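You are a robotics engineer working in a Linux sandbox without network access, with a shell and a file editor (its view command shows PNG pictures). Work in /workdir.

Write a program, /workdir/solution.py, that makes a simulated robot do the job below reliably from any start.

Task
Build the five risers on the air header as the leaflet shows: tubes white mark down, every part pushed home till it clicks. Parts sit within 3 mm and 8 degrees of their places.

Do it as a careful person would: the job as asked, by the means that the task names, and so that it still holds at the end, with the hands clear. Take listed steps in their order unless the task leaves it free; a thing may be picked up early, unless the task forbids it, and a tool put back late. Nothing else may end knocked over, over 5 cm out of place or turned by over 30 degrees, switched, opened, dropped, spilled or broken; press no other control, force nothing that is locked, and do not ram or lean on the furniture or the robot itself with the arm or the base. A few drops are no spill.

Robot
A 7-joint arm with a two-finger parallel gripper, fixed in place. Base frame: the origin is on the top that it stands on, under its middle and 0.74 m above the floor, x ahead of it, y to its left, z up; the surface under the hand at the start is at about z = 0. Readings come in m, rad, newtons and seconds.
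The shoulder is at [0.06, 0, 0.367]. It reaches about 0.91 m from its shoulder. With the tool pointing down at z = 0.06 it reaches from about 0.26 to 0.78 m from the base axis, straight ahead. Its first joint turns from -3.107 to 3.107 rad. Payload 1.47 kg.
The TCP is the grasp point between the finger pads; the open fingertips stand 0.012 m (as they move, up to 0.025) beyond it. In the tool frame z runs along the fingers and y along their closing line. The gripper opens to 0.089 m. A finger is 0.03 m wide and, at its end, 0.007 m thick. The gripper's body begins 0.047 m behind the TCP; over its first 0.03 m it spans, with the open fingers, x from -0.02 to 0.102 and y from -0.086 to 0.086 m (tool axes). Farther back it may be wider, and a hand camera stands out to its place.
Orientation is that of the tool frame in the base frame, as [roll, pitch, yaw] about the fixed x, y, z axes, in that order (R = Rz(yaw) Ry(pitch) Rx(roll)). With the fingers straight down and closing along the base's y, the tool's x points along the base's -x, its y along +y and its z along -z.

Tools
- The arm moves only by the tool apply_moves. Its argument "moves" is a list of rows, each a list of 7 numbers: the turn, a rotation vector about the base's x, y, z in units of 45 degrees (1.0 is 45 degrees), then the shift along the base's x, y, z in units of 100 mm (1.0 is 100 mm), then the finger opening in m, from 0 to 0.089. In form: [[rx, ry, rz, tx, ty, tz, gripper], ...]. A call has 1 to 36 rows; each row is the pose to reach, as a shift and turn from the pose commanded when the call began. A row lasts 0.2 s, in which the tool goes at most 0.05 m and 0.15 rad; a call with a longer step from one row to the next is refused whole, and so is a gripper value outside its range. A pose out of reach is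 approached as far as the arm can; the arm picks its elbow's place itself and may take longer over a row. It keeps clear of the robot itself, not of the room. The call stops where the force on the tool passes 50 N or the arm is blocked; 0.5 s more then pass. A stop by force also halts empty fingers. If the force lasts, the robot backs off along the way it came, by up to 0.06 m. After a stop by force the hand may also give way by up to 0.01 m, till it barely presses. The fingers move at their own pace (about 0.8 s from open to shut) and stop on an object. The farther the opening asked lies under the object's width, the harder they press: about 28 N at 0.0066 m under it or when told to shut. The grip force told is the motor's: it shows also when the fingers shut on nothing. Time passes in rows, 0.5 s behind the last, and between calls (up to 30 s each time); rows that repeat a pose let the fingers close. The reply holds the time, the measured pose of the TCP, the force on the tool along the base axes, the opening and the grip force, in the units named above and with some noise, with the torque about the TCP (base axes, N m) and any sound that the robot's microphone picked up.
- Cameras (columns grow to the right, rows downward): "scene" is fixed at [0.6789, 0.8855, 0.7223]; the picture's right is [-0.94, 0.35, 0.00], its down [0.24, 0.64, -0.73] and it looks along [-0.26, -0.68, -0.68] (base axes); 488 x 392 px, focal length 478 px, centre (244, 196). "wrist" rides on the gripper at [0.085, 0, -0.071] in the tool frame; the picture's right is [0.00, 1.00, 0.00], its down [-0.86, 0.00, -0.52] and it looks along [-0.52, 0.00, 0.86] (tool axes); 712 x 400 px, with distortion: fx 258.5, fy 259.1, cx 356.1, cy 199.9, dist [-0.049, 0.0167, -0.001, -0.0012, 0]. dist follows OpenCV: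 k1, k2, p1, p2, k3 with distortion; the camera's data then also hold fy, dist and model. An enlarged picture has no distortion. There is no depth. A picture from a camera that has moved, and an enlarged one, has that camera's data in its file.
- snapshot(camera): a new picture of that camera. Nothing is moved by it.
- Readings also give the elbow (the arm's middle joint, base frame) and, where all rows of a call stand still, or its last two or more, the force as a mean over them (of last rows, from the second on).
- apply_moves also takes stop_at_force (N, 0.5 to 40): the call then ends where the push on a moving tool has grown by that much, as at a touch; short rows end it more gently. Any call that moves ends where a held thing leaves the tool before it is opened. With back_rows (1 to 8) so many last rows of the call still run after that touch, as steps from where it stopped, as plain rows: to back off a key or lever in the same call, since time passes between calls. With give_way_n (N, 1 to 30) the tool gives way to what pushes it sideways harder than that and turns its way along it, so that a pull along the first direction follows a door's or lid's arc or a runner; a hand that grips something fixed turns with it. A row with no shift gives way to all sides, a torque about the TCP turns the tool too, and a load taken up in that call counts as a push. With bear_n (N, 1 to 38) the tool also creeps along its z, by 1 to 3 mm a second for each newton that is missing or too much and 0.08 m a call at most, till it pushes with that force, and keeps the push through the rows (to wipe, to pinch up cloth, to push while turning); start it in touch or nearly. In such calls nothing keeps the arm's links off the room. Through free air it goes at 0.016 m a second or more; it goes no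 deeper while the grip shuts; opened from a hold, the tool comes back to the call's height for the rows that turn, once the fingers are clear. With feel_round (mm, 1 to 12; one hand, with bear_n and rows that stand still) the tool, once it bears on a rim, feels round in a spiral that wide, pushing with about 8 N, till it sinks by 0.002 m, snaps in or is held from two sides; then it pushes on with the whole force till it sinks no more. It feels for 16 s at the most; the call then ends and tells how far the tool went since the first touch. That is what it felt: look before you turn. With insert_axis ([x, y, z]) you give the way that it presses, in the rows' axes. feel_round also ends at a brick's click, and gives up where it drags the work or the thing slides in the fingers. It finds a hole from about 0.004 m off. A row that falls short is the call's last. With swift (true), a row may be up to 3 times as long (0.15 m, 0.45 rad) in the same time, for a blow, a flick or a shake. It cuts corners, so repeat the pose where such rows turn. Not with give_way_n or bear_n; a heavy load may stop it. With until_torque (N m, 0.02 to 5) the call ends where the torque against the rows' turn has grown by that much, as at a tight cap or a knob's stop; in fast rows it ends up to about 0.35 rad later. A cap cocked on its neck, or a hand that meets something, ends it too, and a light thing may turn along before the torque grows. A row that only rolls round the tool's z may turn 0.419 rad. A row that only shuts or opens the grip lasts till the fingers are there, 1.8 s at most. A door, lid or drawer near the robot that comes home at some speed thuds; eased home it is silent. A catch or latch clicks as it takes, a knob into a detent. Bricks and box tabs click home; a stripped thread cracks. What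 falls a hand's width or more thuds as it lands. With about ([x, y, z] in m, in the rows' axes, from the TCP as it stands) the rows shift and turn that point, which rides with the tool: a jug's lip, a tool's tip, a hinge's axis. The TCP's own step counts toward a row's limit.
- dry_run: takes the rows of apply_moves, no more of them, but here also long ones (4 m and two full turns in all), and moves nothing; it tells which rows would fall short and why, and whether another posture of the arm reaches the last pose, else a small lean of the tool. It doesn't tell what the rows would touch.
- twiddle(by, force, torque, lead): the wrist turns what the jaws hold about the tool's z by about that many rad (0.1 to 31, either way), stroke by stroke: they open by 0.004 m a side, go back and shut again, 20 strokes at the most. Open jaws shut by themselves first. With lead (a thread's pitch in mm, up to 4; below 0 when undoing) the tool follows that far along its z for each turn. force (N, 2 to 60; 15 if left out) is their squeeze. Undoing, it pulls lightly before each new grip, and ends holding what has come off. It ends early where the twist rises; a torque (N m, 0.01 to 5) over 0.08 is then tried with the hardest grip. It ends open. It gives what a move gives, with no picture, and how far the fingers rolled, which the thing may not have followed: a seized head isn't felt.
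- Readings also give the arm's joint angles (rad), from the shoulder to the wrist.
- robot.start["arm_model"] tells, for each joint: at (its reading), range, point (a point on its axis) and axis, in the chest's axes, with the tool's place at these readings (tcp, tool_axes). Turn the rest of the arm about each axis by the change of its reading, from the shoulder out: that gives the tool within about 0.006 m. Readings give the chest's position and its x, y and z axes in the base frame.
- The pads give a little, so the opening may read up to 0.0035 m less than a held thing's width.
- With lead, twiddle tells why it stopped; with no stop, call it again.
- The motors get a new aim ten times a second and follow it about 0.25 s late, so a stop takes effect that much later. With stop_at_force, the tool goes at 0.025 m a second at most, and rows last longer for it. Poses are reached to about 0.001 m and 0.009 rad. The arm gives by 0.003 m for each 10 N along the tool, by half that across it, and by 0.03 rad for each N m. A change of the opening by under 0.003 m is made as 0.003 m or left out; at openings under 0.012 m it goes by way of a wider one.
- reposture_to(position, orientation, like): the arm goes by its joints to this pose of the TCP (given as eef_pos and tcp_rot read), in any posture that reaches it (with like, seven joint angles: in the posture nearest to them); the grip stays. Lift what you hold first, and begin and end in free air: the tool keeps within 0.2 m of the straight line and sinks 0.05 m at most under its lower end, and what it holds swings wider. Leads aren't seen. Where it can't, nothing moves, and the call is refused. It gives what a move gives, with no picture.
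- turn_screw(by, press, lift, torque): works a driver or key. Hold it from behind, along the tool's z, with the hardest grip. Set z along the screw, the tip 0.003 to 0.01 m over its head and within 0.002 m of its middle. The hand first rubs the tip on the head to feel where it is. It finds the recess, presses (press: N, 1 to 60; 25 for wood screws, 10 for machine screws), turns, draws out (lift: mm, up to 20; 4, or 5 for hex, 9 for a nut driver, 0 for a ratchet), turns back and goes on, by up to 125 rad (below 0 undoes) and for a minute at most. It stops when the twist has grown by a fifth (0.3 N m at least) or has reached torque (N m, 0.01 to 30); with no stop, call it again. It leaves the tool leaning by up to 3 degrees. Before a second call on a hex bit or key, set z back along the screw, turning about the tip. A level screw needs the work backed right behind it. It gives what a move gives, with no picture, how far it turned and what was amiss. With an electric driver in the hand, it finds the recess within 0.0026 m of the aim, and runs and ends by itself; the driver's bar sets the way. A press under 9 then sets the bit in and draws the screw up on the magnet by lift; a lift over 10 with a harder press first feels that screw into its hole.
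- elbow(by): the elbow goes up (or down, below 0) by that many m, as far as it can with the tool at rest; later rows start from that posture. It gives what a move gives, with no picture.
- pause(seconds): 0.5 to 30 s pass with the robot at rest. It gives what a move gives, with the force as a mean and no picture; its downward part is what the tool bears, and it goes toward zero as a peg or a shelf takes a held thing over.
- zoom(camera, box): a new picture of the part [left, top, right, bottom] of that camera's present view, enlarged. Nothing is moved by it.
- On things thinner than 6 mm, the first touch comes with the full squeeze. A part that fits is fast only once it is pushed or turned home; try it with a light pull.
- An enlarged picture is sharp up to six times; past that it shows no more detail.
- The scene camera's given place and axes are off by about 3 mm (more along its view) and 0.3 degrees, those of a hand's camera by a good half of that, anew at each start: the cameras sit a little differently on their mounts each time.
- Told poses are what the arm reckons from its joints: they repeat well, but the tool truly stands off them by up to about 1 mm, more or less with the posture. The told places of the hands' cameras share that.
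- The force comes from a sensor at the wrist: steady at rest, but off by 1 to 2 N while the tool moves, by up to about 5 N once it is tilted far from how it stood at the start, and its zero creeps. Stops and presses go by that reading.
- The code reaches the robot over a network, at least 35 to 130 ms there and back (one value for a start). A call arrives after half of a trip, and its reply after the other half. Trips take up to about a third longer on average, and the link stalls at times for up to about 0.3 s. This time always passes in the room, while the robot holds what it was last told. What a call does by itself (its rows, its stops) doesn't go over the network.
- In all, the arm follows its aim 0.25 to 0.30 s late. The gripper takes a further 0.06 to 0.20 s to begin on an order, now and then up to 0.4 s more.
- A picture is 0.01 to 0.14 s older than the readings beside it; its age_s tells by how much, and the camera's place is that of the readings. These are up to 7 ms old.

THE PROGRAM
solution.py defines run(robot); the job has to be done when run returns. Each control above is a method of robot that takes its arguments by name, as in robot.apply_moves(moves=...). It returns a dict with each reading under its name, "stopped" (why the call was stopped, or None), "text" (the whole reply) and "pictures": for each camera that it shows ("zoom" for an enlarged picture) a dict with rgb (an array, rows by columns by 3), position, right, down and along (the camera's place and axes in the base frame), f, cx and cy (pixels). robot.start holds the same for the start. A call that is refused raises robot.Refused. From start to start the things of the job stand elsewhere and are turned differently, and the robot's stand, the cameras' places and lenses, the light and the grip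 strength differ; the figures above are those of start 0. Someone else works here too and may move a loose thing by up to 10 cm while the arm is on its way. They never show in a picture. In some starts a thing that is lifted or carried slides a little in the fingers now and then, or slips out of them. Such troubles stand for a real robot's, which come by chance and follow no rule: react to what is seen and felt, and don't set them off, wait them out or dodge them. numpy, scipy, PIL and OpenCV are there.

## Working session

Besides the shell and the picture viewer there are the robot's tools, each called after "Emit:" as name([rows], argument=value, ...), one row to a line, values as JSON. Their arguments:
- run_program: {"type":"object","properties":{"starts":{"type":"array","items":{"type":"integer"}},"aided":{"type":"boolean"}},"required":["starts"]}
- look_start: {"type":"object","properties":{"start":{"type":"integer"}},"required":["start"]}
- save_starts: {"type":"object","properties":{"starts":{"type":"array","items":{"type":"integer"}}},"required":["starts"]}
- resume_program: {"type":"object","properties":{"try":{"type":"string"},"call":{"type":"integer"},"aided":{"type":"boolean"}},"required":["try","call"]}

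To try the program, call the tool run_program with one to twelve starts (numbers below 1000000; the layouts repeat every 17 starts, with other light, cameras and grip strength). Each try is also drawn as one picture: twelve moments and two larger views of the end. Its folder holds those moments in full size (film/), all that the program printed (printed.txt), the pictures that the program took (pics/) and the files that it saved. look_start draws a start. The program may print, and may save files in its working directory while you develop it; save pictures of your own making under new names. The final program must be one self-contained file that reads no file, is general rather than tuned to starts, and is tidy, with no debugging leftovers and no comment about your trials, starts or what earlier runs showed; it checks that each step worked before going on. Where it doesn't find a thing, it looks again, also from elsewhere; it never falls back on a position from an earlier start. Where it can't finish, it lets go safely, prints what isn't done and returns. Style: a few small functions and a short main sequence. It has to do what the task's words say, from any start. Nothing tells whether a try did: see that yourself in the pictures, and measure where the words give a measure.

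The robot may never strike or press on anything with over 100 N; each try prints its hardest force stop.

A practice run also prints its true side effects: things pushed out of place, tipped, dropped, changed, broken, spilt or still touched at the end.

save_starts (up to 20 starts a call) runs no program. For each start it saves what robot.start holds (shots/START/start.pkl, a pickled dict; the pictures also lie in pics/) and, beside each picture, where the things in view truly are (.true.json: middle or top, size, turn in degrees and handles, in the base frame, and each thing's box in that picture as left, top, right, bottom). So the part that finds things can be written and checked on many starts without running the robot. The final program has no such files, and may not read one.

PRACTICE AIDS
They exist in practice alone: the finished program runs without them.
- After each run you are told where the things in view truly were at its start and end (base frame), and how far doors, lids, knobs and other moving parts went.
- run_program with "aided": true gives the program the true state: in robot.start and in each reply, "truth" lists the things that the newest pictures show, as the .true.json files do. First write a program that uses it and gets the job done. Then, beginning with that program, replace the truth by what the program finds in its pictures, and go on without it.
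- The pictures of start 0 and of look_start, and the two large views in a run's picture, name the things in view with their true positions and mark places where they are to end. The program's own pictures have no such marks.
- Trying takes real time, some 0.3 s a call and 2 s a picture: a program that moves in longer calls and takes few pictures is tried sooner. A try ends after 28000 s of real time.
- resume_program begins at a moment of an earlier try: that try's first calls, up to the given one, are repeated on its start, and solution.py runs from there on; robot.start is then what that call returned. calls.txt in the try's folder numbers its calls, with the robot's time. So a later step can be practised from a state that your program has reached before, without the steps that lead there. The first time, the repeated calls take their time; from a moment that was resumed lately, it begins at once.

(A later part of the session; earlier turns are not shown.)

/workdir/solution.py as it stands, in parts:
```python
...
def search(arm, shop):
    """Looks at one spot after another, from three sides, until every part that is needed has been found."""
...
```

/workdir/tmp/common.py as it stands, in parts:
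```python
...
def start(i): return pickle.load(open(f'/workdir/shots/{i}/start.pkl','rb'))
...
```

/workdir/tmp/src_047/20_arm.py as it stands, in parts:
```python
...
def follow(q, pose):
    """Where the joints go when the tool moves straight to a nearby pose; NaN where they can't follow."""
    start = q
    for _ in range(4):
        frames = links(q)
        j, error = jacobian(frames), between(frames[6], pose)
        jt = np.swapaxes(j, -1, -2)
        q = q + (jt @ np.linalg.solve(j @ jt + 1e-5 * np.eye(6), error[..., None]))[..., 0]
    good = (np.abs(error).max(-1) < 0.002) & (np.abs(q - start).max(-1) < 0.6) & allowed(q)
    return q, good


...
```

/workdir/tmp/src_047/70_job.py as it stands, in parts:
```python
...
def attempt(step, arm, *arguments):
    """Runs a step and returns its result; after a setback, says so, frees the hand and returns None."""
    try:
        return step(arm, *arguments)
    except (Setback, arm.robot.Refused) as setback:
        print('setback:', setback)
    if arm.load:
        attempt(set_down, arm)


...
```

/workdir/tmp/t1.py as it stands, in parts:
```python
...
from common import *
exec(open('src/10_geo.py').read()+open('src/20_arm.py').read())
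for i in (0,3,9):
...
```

```bash
cd /workdir; cat src/50_view.py src/55_fit.py
```

```text
# ---------------------------------------------------------------- pictures

def camera_pose(picture):
    axes = Rotation.from_matrix(np.c_[picture['right'], picture['down'], picture['along']])
    return frame(picture['position'], axes.as_matrix())


def colour_labels(rgb):
    """The colour class of each pixel; the wooden table is OTHER."""
    red, green, blue = np.moveaxis(np.log(rgb + 8), -1, 0)
    warm, yellow, light = red - green, green - blue, rgb.max(-1)
    dim = light / np.clip(np.percentile(light[::4, ::4], 80), 120, 255)
    tests = {BLUE: (warm + yellow < -0.3) & (yellow < 0.08), GREEN: (warm < -0.2) & (yellow > 0.08),
             RED: (warm > 0.45) & (yellow < 0.1 + 0.25 * warm), GOLD: (yellow > 0.59) & (warm < 0.5) & (light > 50),
             DARK: dim < np.where(warm + yellow < 0.35, 0.48, 0.25), PALE: warm + yellow < 0.25}
    return np.select(list(tests.values()), list(tests), OTHER).astype(np.uint8)


class View:
    """A picture without distortion, and where it was taken from."""

    def __init__(self, picture, pose):
        self.pose, self.focal, self.centre = pose, picture['f'], np.array([picture['cx'], picture['cy']]) - 0.5
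        self.smooth = cv2.GaussianBlur(picture['rgb'].astype(np.float32), (0, 0), 0.7)
        self.labels = colour_labels(self.smooth)
        self.unexplained = self.labels.copy()

    @property
    def eye(self):
        return self.pose[:3, 3]

    def project(self, points):
        seen = (points - self.eye) @ self.pose[:3, :3]
        return self.centre + self.focal * seen[..., :2] / np.maximum(seen[..., 2:], 1e-3)

    def rays(self, pixels):
        flat = (pixels - self.centre) / self.focal
        return unit(np.concatenate([flat, np.ones_like(flat[..., :1])], -1)) @ self.pose[:3, :3].T

    def label_at(self, pixels, labels=None):
        labels = self.labels if labels is None else labels
        u, v = np.moveaxis(np.rint(pixels).astype(int), -1, 0)
        inside = (u >= 0) & (v >= 0) & (u < labels.shape[1]) & (v < labels.shape[0])
        return np.where(inside, labels[v * inside, u * inside], UNSEEN)

    def shows(self, point):
        pixel, size = self.project(point), np.array(self.labels.shape[::-1])
        return (np.abs(pixel - size / 2) < size / 2 + 0.02 * self.focal / norm(point - self.eye)).all()

    def explain(self, solids, margin):
        """Marks what the solids, grown by a margin, cover in the picture as known."""
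        solids = solids.copy()
        solids['half'] += margin
        for points in hull_points(solids):
            points = np.linspace(points[:16], points[16:], 12).reshape(-1, 3)
            points = points[(points - self.eye) @ self.pose[:3, 2] > 0.02]
            if len(points) > 2:
                outline = cv2.convexHull(np.rint(self.project(points)).astype(np.int32))
                cv2.fillConvexPoly(self.unexplained, outline, UNSEEN)

    def on_level(self, pixels, height):
        rays = self.rays(pixels)
        return self.eye + rays * (height - self.eye[2]) / np.minimum(rays[..., 2:], -0.05)


# ---------------------------------------------------------------- finding the bench and the leaflet

def on_table(spots):
    """Poses for rows of x, y and heading."""
    return shift(spots * (1, 1, 0)) @ turn(Z, spots[..., 2])


def match(view, marks, spots):
    """The place on the table, near one of the spots, where marks (point, colour, weight) fit best, and how well."""
    points, colours, weights = (np.array(column) for column in zip(*marks))

    def score(tried):
        labels = view.label_at(view.project(apply(on_table(tried), points)))
        return (labels == colours) @ weights / weights.clip(0).sum()

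    best = spots[np.concatenate([score(some) for some in np.array_split(spots, 1 + len(spots) // 5000)]).argmax()]
    for spread in (1, 0.7, 0.5):
        tried = best + spread * RANDOM.normal(size=(1500, 3)) * (0.004, 0.004, 0.02)
        scores = score(tried)
        best = tried[np.argsort(-scores)[:30]].mean(0)
    return on_table(best), scores.max()


def find_bench(view):
    """The header's frame, from the pattern of its blue ports and the tubes in the rack."""
    rim = 0.008 * np.c_[np.cos(circle(4)), np.sin(circle(4)), np.zeros(4)]
    marks = [(point, BLUE, 1) for port in PORTS for point in apply(port, rim - 0.001 * Z)]
    marks += [(port[:3, 3] + side * 0.03 * X, BLUE, -2) for port in PORTS for side in (-1, 1)]
    marks += [(slot[:3, 3] + height * Z, BLUE, 1) for _, slot in RACK for height in (0.028, 0.046)]
    blue = np.argwhere(view.labels == BLUE)[::3, ::-1]
    middles = view.on_level(blue, 0.05)[:, :2]
    spots = [(x, y, heading) for x, y in middles[norm(middles, axis=1) < 1] for heading in circle(180)]
    return match(view, marks, np.array(spots + [(0, 0, 0)]))


def find_leaflet(view, bench):
    """The frame of the leaflet's lower edge, from the risers drawn on it."""
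    tall = {BLUE: (72, 90, 107, 168, 183), DARK: (123, 152), GOLD: (251,), PALE: (283,)}
    columns = [{BLUE: (70, 82, 133, 145), DARK: (182,), PALE: (215, 260)}, tall,
               {BLUE: (67, 85, 102), DARK: (122,), PALE: (145, 240)}, tall,
               {BLUE: (70, 82, 135, 149), DARK: (164,), GOLD: (186,), PALE: (220, 260)}]
    marks = [(apply(CARD, MM * np.array([(81.5 * i - 185.5 + 2.5 * (-1) ** z, 0, z)]))[0], colour, 1)
             for i, column in enumerate(columns) for colour in column for z in column[colour]]
    spots = np.mgrid[-0.3:0.2:0.006, 0.04:0.42:0.006, -0.6:0.6:0.04].reshape(3, -1).T
    spots = np.c_[apply(bench, spots * (1, 1, 0))[:, :2], spots[:, 2] + np.arctan2(bench[1, 0], bench[0, 0])]
    return match(view, marks, spots)


# ---------------------------------------------------------------- fitting models to edges

# How well a surface of a colour (rows) goes with a pixel's class (columns).
#                    OTHER BLUE RED GREEN GOLD DARK PALE UNSEEN
MATCHES = np.array([[1.0, 0.2, 0.3, 0.3, 0.3, 0.8, 0.7, 0],      # OTHER
                    [0.0, 1.0, 0.0, 0.0, 0.0, 0.1, 0.1, 0],      # BLUE
                    [0.1, 0.0, 1.0, 0.0, 0.0, 0.1, 0.0, 0],      # RED
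                    [0.0, 0.0, 0.0, 1.0, 0.0, 0.1, 0.4, 0],      # GREEN
                    [0.3, 0.0, 0.0, 0.0, 1.0, 0.1, 0.4, 0],      # GOLD
                    [0.1, 0.1, 0.4, 0.0, 0.0, 1.0, 0.3, 0],      # DARK
                    [0.3, 0.0, 0.0, 0.0, 0.3, 0.1, 1.0, 0],      # PALE
                    [0.45, 0.1, 0.0, 0.0, 0.2, 0.35, 1.0, 0],    # STEEL
                    [0.1, 0.8, 0.6, 0.0, 0.0, 1.0, 0.3, 0],      # BORE
                    [0.7, 0.0, 0.0, 0.0, 1.0, 0.4, 0.4, 0]])     # BRASS


def contours(rods, eye):
    """Points on the cylinders' rims and flanks, the direction of the contour there, and a weight."""
    radius, half = rods['half'][:, :1], rods['half'][:, 2:]
    x, y, _ = local(rods, eye[None])
    aside = np.arccos(np.minimum(1, radius / (np.hypot(x, y) + 1e-9)))
    flanks = np.repeat(np.arctan2(y, x) + aside * (1, -1), 8, axis=1)
    angles = np.c_[np.tile(circle(32), (len(rods), 2)), flanks]
    heights = half * np.r_[np.repeat((-1, 1), 32), np.tile(np.linspace(-0.8, 0.8, 8), 2)]
    on_rim = np.arange(80) < 64
    points = np.stack([radius * np.cos(angles), radius * np.sin(angles), heights], -1)
    along = np.stack([-np.sin(angles) * on_rim, np.cos(angles) * on_rim, 0 * angles + ~on_rim], -1)
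    weights = np.minimum(1, np.where(on_rim, radius * 100, half * 150))
    points, ahead = apply(rods['pose'], points), apply(rods['pose'], points + 1e-4 * along)
    return points.reshape(-1, 3), ahead.reshape(-1, 3), weights.ravel()


def visible_contours(view, rods, others):
    """The contour points that a view should show, with what is needed to look for each, and the pixels per metre."""
    points, ahead, weights = contours(rods, view.eye)
    pixels, depth = view.project(points), (points - view.eye) @ view.pose[:3, 2]
    across = unit(view.project(ahead) - pixels)[:, ::-1] * (1, -1)
    scale = view.focal / max(0.03, np.median(depth))
    (near_a, side_a), (near_b, side_b) = (
        cast(join(rods, others), view.eye[None], view.rays(pixels + way * scale * across))
        for way in (-0.00025, 0.00025))
    shown = ((side_a != side_b) & (np.maximum(side_a, side_b) != BORE)
             & (np.minimum(near_a, near_b) > norm(points - view.eye, axis=1) - 0.0025)
             & (view.label_at(pixels, view.unexplained) != UNSEEN) & (depth > 0.03))
    return [values[shown] for values in (points, weights, pixels, depth, across, side_a, side_b)], scale


def edges(view, rods, span, others=NOTHING):
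    """Looks for the edges of the rods, which stand among others, within span.

    Returns points, the ways across, how far off each edge lies, its weight, and how clearly it shows.
    """
    (points, weights, pixels, depth, across, side_a, side_b), scale = visible_contours(view, rods, others)
    if not len(points):
        return points, points, weights, weights, weights
    gap, limit = int(np.clip(0.0007 * scale, 2, 5)), int(span * scale) + 2
    steps = np.arange(-limit - gap, limit + gap + 1)
    lines = (pixels[:, None] + steps[:, None] * across[:, None]).astype(np.float32)
    profile = cv2.remap(view.smooth, lines, None, cv2.INTER_LINEAR, borderMode=cv2.BORDER_REPLICATE)
    slope = norm(np.gradient(profile, axis=1), axis=-1)
    before, here, after = (slope[:, gap + i:len(steps) - gap + i] for i in (-1, 0, 1))
    labels = view.label_at(lines)
    label_a, label_b = labels[:, :-2 * gap], labels[:, 2 * gap:]
    alike = (label_a == label_b) & (np.maximum(side_a, side_b) != BRASS)[:, None]
    merit = (np.sqrt(np.minimum(1, here / 20)) * (here >= before) * (here > after) * np.where(alike, 0.25, 1)
             * MATCHES[side_a[:, None], label_a] * MATCHES[side_b[:, None], label_b]
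             * (1 - 0.4 * np.abs(steps[gap:-gap]) / limit))
    best = np.arange(len(points)), merit.argmax(1)
    fine = 0.5 * (after[best] - before[best]) / np.maximum(2 * here[best] - before[best] - after[best], 1e-3)
    offsets = (best[1] - limit + fine.clip(-0.5, 0.5)) * depth / view.focal
    ways = np.c_[across, -(across * (pixels - view.centre)).sum(1) / view.focal] @ view.pose[:3, :3].T
    trust = merit[best] ** 2 / (1 + (offsets / max(0.3 * span, 0.4 / scale)) ** 2)
    return points, ways, offsets, weights * min(1, scale / 4000), trust


def all_edges(views, rods, span, others):
    return [np.concatenate(column) for column in zip(*[edges(view, rods, span, others) for view in views])]


def support(views, rods, others):
    """How much of the rods' outline is found in the views, and how much should be."""
    *_, weights, trust = all_edges(views, rods, 0.0012, others)
    return weights @ np.sqrt(trust), weights.sum()


def levers(points, ways, pose):
    """How the edges shift with a twist of a pose, in its own axes."""
    return np.c_[ways @ pose[:3, :3], np.cross(points - pose[:3, 3], ways) @ pose[:3, :3]]


def solve(rows, offsets, weights, drift, leeway):
    """A weighted least-squares step; leeway says how far each unknown may stray from its first guess."""
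    hold = (0.0004 / np.asarray(leeway)) ** 2
    return np.linalg.solve(rows.T * weights @ rows + np.diag(hold), rows.T @ (weights * offsets) - hold * drift)


def displaced(kind, pose, step, axes):
    """The pose after a shift and a turn about the part's middle, both given on the axes."""
    middle = frame((pose @ kind.middle)[:3, 3], axes)
    return middle @ twist(step) @ inv(middle) @ pose


def fit(views, kind, pose, play, axes=np.eye(3), others=NOTHING, drift=np.zeros(6)):
    """The pose at which a part's edges lie on those in the views, and its drift from the pose given.

    play says how far the part may shift and turn on the axes; the search begins at the drift given.
    """
    for span in (4, 4, 3, 2, 1.5, 1, 0.7):
        tried = displaced(kind, pose, drift, axes)
        points, ways, offsets, weights, trust = all_edges(views, moved(tried, kind.rods), span * MM, others)
        rows = levers(points, ways, frame((tried @ kind.middle)[:3, 3], axes))
        drift = drift + solve(rows, offsets, weights * trust, drift, play)
    return displaced(kind, pose, drift, axes), drift


def best_fit(views, kind, pose, play, axes, others):
    """The best of several fits that begin at different places, and the share of its outline that is found."""
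    wide = 3 * np.diag(play)[np.array(play) > np.repeat((0.001, 0.03), 3)]
    options = []
    for first in np.r_[np.zeros((1, 6)), wide, -wide]:
        fitted, drift = fit(views, kind, pose, play, axes, others, first)
        found, expected = support(views, moved(fitted, kind.rods), others)
        options.append((fitted, (found + 1) / (expected + 4), norm(drift / play)))
    return max(options, key=lambda option: option[1] - 0.02 * option[2])[:2]


def calibrate(shots, bench, camera):
    """The bench's pose and the camera's place on the tool, from pairs of a tool pose and a view of the ports."""
    drift, leeway = np.zeros(12), (0.02, 0.02, 0.0004, 1e-5, 1e-5, 0.05, 0.0012, 0.0012, 0.002, 0.003, 0.003, 0.003)
    for span in (5, 5, 4, 3, 2, 1.5, 1, 1):
        found = []
        for tool, view in shots:
            view.pose = tool @ camera
            points, ways, offsets, weights, trust = edges(view, moved(bench, PORT_COLLARS), span * MM)
            rows = np.c_[levers(points, ways, bench), -levers(points, ways, view.pose)]
            found.append((rows, offsets, weights * trust))
        rows, offsets, weights = (np.concatenate(column) for column in zip(*found))
        step = solve(rows, offsets, weights / 12, drift, leeway)
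        bench, camera, drift = bench @ twist(step[:6]), camera @ twist(step[6:]), drift + step
    return bench, camera, weights.sum()
```

```bash
cd /workdir; cat src/58_find.py
```

```text
# ---------------------------------------------------------------- finding loose parts

TELLING = np.array([0, 2.5, 2.5, 2.5, 1.3, 1, 1, 1, 1, 0])
GAINS = TELLING[:, None] * (2 * MATCHES - 1) * (np.arange(8) != UNSEEN)


def evidence(views, kind, poses, fineness):
    """For each pose, the weighted area (mm2) in which the views agree with the part's body, and the most that could."""
    rods, radius = kind.body, kind.radius
    lengthwise, crosswise = (np.linspace(-1, 1, 2 * int(n * fineness) + 1)[1::2] for n in (24, radius / 0.0016))
    agreed, possible = np.zeros((2, len(poses)))
    for view in views:
        eyes = apply(inv(poses), view.eye[None])
        sight = unit(kind.middle[:3, 3] - eyes)
        side = unit(np.cross(sight, Z) + 1e-6 * X)
        extent = kind.length / 2 * np.hypot(sight[..., :1], sight[..., 1:2]) + radius * np.abs(sight[..., 2:])
        aims = (kind.middle[:3, 3] + np.repeat(lengthwise, len(crosswise))[:, None] * extent * np.cross(side, sight)
                + np.tile(crosswise, len(lengthwise))[:, None] * radius * side)
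        _, colours = cast(rods, np.broadcast_to(eyes, aims.shape).reshape(-1, 3), unit(aims - eyes).reshape(-1, 3))
        colours = colours.reshape(len(poses), -1)
        labels = view.label_at(view.project(apply(poses, aims)), view.unexplained)
        area = 4e6 * radius * extent.ravel()
        agreed += area * GAINS[colours, labels].mean(1)
        possible += area * (TELLING[colours] * (labels != UNSEEN)).mean(1)
    return agreed, possible


def polish(views, kind, pose, rounds):
    """Shifts and turns a guess on its level at random, and keeps what agrees best with the views."""
    play = (0.003, 0.003, 0, 0, 0, 0.12 if kind.length > 0.03 else 0.3)
    for spread in 0.6 ** np.arange(rounds):
        tried = displaced(kind, pose, np.r_[np.zeros((1, 6)), spread * RANDOM.normal(size=(29, 6)) * play], np.eye(3))
        pose = tried[evidence(views, kind, tried, 0.8)[0].argmax()]
    return pose


def propped(views, kind, pose, floor):
    """The same search at any height over the floor and at any slant, for a part that leans on something."""
    for spread in 0.7 ** np.arange(8):
        steps = spread * RANDOM.normal(size=(120, 6)) * (0.005, 0.005, 0.01, 0.4, 0.4, 0.2)
        tried = displaced(kind, pose, np.r_[np.zeros((1, 6)), steps], np.eye(3))
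        tried[:, 2, 3] += np.maximum(0, floor - apply(tried, hull_points(kind.body).reshape(-1, 3))[..., 2].min(1))
        pose = tried[evidence(views, kind, tried, 0.8)[0].argmax()]
    return pose


def with_handle(views, kind, pose, others=NOTHING):
    """The pose rolled about the part's axis to where its handle is seen."""
    if not len(kind.handle):
        return pose
    rolled, others = pose @ turn(Z, circle(72)), join(others, moved(pose, kind.body))
    found, expected = np.transpose([support(views, moved(option, kind.handle), others) for option in rolled])
    return rolled[np.argmax(found - 0.15 * expected + np.cos(circle(72)))]


def by_mark(views, kind, pose, doubt=0.0):
    """The pose, or the same end for end if the white mark shows better that way, by more than doubt."""
    if kind.mark is None:
        return pose
    outward = np.c_[np.cos(circle(90)), np.sin(circle(90)), np.zeros(90)]
    heights = np.add.outer(MM * np.array([-0.5, 0, 0.5]), (kind.mark, kind.length - kind.mark))
    points = apply(pose, outward * kind.radius + heights.reshape(6, 1, 1) * Z)
    balance, total = 0, 1e-9
    for view in views:
        pixels, facing = view.project(points), (unit(view.eye - points) * (outward @ pose[:3, :3].T)).sum(-1)
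        shown = ((facing > 0.45) & (view.label_at(pixels, view.unexplained) != UNSEEN)).all(0)
        weights = shown * view.focal / norm(view.eye - pose[:3, 3])
        rgb = cv2.remap(view.smooth, pixels.astype(np.float32), None, cv2.INTER_LINEAR)
        whiteness = (rgb.min(-1) / (rgb.max(-1) + 20)) ** 3
        balance, total = balance + (whiteness[1::2] - whiteness[::2]).mean(0) @ weights, total + weights.sum()
    return pose @ kind.end_for_end if balance / total > doubt else pose


def blobs(view, colour, level):
    """Pixels in the middle of unexplained patches of a colour; long patches give several."""
    _, regions, stats, middles = cv2.connectedComponentsWithStats((view.unexplained == colour).astype(np.uint8))
    for i in 1 + np.flatnonzero(stats[1:, 4] > 12):
        per_mm = MM * view.focal / ((view.on_level(middles[i], level) - view.eye) @ view.pose[:3, 2])
        area, size = stats[i, 4] / per_mm ** 2, stats[i, 2:4].max() / per_mm
        if {PALE: 400, GOLD: 40}.get(colour, 8) < area < 2500:
            yield middles[i]
            if colour != PALE and size > 26:
                pixels = np.argwhere(regions == i)[:, ::-1] - middles[i]
                longest = np.linalg.svd(pixels, full_matrices=False)[2][0]
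                spread = (pixels @ longest).std() * longest
                yield from (middles[i] + spread, middles[i] - spread)


def levels(point, bench):
    """The heights of the surfaces on which a thing near a point may rest."""
    spot = apply(inv(bench), point[None]) * (1, 1, 0)
    if distances(WORKTOP, spot)[0, 0] > 0 or distances(ROOM, spot + 0.01 * Z).min() < 0:
        return []
    inside = (BOARDS['half'] - np.abs(spot - BOARDS['pose'][:, :3, 3]))[:, :2].min(1)
    return bench[2, 3] + np.r_[[0] * bool(inside.max() < 0.03), 2 * BOARDS['half'][inside > -0.03, 2]]


def guesses(view, kinds, pixel, colour, level):
    """The few resting parts that best explain a patch of a colour at a pixel."""
    options = []
    for kind, height in [(kind, height) for kind in kinds for c, height in kind.beacons if c == colour]:
        for poses in kind.resting(circle(20)):
            beacons = (poses @ shift(height * MM * Z))[:, :3, 3]
            poses = shift(view.on_level(pixel, level + beacons[:, 2:]) - beacons) @ poses
            agreed = evidence([view], kind, poses, 0.7)[0]
            options.append((agreed.max(), Part(kind, poses[agreed.argmax()])))
    return [part for agreed, part in sorted(options, key=lambda option: -option[0])[:3] if agreed > -100]


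def candidates(views, kinds, bench, fallen):
    """Rough poses of parts that would explain the coloured patches in the views; fallen parts may be propped up."""
    parts = []
    for view, colour in itertools.product(views, sorted({colour for kind in kinds for colour, _ in kind.beacons})):
        for guess in [guess for pixel in blobs(view, colour, bench[2, 3] + 0.015)
                      for level in levels(view.on_level(pixel, bench[2, 3] + 0.02), bench)
                      for guess in guesses(view, kinds, pixel, colour, level)]:
            near = [other for other in views if other.shows(guess.middle)]
            if not any(guess.is_like(part, 0.004) for part in parts):
                guess.pose = polish(near, guess.kind, guess.pose, 1)
                if fallen and agreement([view], guess)[1] > 0.2:
                    parts.append(Part(guess.kind, propped(near, guess.kind, guess.pose, bench[2, 3]), 'propped'))
                if agreement(near, guess)[1] > -0.1:
                    guess.pose = polish(near, guess.kind, guess.pose, 3)
                    parts.append(guess)
    return parts


def agreement(views, part):
    """How much speaks for a part being where it is thought to be: an area per view, and a share up to 1."""
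    views = [view for view in views if view.shows(part.middle)]
    agreed, possible = evidence(views, part.kind, part.pose[None], 1.5)
    return agreed[0], agreed[0] / (possible[0] + 60)


def settled(kind, pose, bench):
    """The pose, put level on the table or a board if it nearly is."""
    tilt, middle, reach = np.arccos(np.clip(pose[2, 2], -1, 1)), shift((pose @ kind.middle)[:3, 3]), 0.003
    for steady in (0, kind.lean, np.pi):
        if abs(tilt - steady) < 0.08:
            pose, reach = middle @ turn(unit(np.cross(Z, pose[:3, 2])), steady - tilt) @ inv(middle) @ pose, 0.007
    lowest = apply(pose, hull_points(kind.body))[..., 2].min()
    rise = min([level - lowest for level in levels(middle[:3, 3], bench)], key=abs, default=0)
    return shift(rise * Z) @ pose if abs(rise) < reach else pose


def refined(views, part, bench):
    """A candidate fitted to its edges, and the share of its outline that is found; valves lie with their x axis up."""
    kind = part.kind
    tip = 0.2 if kind.length > 0.02 or part.state == 'propped' else 0.005
    play = (0.005, 0.005, 0.005, tip, tip, 0.2)
    pose = with_handle(views, kind, fit(views, kind, part.pose, play)[0])
    pose = settled(kind, by_mark(views, kind, fit(views, kind, pose, play)[0]), bench)
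    pose = fit(views, kind, pose, (0.005, 0.005, 0.0001, 0.002, 0.002, 0.1))[0]
    fitted = Part(kind, pose @ kind.end_for_end if len(kind.handle) and pose[2, 0] < 0 else pose)
    found, expected = support(views, fitted.rods, NOTHING)
    return fitted, (found - 1.5) / (expected + 1e-6) - 0.04 * (part.state == 'propped')


def best_rival(views, parts, bench):
    """Of the first candidate and a few others for the same spot, the one that fits best and does not hover."""
    rivals = []
    for part in parts:
        if (len(rivals) < 5 and part.kind is parts[0].kind and part.distance(parts[0]) < 0.012
                and not any(part.is_like(rival, 0.003) and part.state == rival.state for rival in rivals)):
            rivals.append(part)
    options = [refined(views, rival, bench) for rival in rivals]
    ground = moved(bench, join(TABLE, HEADER, BOARDS, PEGS))
    hovering = [max(0, distances(ground, hull_points(part.rods).reshape(-1, 3)).min()) for part, _ in options]
    merits = [outline + agreement(views, part)[1] - 35 * gap for (part, outline), gap in zip(options, hovering)]
    return options[np.argmax(merits)]


def detect(views, wanted, bench, fallen):
    """Finds the wanted kinds in the views: the clearest first, and small ones, which look like bits of others, last."""
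    wanted, found = list(wanted), []
    parts = candidates(views, list(dict.fromkeys(wanted)), bench, fallen)
    while parts:
        rated = [(*agreement(views, part), part) for part in parts if part.kind in wanted]
        rated.sort(key=lambda rating: (rating[2].kind.length < 0.03, -rating[0] * rating[1]))
        parts = [part for area, share, part in rated if share > 0.2 and area > 150]
        if parts:
            near = [view for view in views if view.shows(parts[0].middle)]
            part, outline = best_rival(near, parts, bench)
            parts = [other for other in parts[1:] if not other.is_like(parts[0], 0.003)]
            if agreement(near, part)[1] > 0.35 and outline > 0.1:
                found.append(part)
                wanted.remove(part.kind)
                for view in near:
                    view.explain(part.rods, 0.0012)
    return found
```

```bash
cd /workdir; python - <<'E'
p='src/20_arm.py'; s=open(p).read()
s=s.replace('''"""Where the joints go when the tool moves straight to a nearby pose; NaN where they can't follow."""''','''"""Where the joints go when the tool moves straight to a nearby pose, and whether they can follow."""''')
open(p,'w').write(s)
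p='src/70_job.py'; s=open(p).read()
s=s.replace("except (Setback, arm.robot.Refused) as setback:","except (Setback, arm.robot.Refused, np.linalg.LinAlgError) as setback:")
open(p,'w').write(s)
E
cat src/*.py > solution.py; python -m py_compile solution.py; python -m pyflakes solution.py 2>&1 | head; python -m pycodestyle --max-line-length=120 solution.py 2>&1 | head
python - <<'E'
import ast,re,tokenize,io
s=open('/workdir/solution.py').read(); t=ast.parse(s)
print('lines',s.count('\n'),'longest',max(map(len,s.splitlines())))
names=[n.name for n in ast.walk(t) if isinstance(n,(ast.FunctionDef,ast.ClassDef))]+[x.id for n in t.body if isinstance(n,ast.Assign) for tg in n.targets for x in ast.walk(tg) if isinstance(x,ast.Name)]
print('unused',[n for n in names if len(re.findall(r'\b'+n+r'\b',s))<2 and not n.startswith('__')])
print('long',[(n.name,n.end_lineno-n.lineno+1) for n in ast.walk(t) if isinstance(n,ast.FunctionDef) and n.end_lineno-n.lineno>22])
print('suspect',[l for l in s.splitlines() if re.search(r'\bopen\(|pickle|truth|debug|TODO|trial|start \d|layout|time\.',l)])
print('blank runs',[s[:m.start()].count('\n') for m in re.finditer(r'\n{4,}',s)], 'trailing',[i for i,l in enumerate(s.splitlines()) if l!=l.rstrip()])
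# continuation lines that do not line up with their bracket
stack=[]; toks=list(tokenize.generate_tokens(io.StringIO(s).readline)); prev=None
for i,k in enumerate(toks):
    if k.type in (tokenize.NL,tokenize.COMMENT): continue
    if stack and prev and k.start[0]!=prev.end[0]:
        col,hang=stack[-1]
        if not hang and k.start[1]!=col+1: print('indent',k.start[0],k.start[1],col+1,k.line.rstrip()[:100])
    if k.type==tokenize.OP and k.string in '([{': stack.append((k.start[1],toks[i+1].type==tokenize.NL))
    elif k.type==tokenize.OP and k.string in ')]}': stack.pop()
    prev=k
E
grep -n "^# ---" solution.py; grep -n "#" solution.py | grep -v "^[0-9]*:# ---"
```

```text
python3.13: No module named pyflakes
python3.13: No module named pycodestyle
lines 1845 longest 120
unused ['run']
long [('postures', 25), ('edges', 26)]
suspect []
blank runs [] trailing []
indent 1064 16 12                 and not any(part.is_like(rival, 0.003) and part.state == rival.state for rival in ri
28:# ---------------------------------------------------------------- poses and solids
162:# ---------------------------------------------------------------- the arm's shape and kinematics
402:# ---------------------------------------------------------------- the workplace and the parts
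521:# ---------------------------------------------------------------- moving the robot
646:# ---------------------------------------------------------------- pictures
711:# ---------------------------------------------------------------- finding the bench and the leaflet
759:# ---------------------------------------------------------------- fitting models to edges
901:# ---------------------------------------------------------------- finding loose parts
1093:# ---------------------------------------------------------------- planning grasps
1291:# ---------------------------------------------------------------- what is known of the workplace
1368:# ---------------------------------------------------------------- looking
1499:# ---------------------------------------------------------------- handling a part
1698:# ---------------------------------------------------------------- the job
761:# How well a surface of a colour (rows) goes with a pixel's class (columns).
762:#                    OTHER BLUE RED GREEN GOLD DARK PALE UNSEEN
763:MATCHES = np.array([[1.0, 0.2, 0.3, 0.3, 0.3, 0.8, 0.7, 0],      # OTHER
764:                    [0.0, 1.0, 0.0, 0.0, 0.0, 0.1, 0.1, 0],      # BLUE
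765:                    [0.1, 0.0, 1.0, 0.0, 0.0, 0.1, 0.0, 0],      # RED
766:                    [0.0, 0.0, 0.0, 1.0, 0.0, 0.1, 0.4, 0],      # GREEN
767:                    [0.3, 0.0, 0.0, 0.0, 1.0, 0.1, 0.4, 0],      # GOLD
768:                    [0.1, 0.1, 0.4, 0.0, 0.0, 1.0, 0.3, 0],      # DARK
769:                    [0.3, 0.0, 0.0, 0.0, 0.3, 0.1, 1.0, 0],      # PALE
770:                    [0.45, 0.1, 0.0, 0.0, 0.2, 0.35, 1.0, 0],    # STEEL
771:                    [0.1, 0.8, 0.6, 0.0, 0.0, 1.0, 0.3, 0],      # BORE
772:                    [0.7, 0.0, 0.0, 0.0, 1.0, 0.4, 0.4, 0]])     # BRASS
1371:# How far a part may be shifted and turned from where it is thought to be: as a rule, and at worst.
```

```bash
cd /workdir; cp -r src tmp/src_048; cp solution.py tmp/solution_048.py; md5sum solution.py
```

```text
939b849f810cc809e83176b0611d7174  solution.py
```

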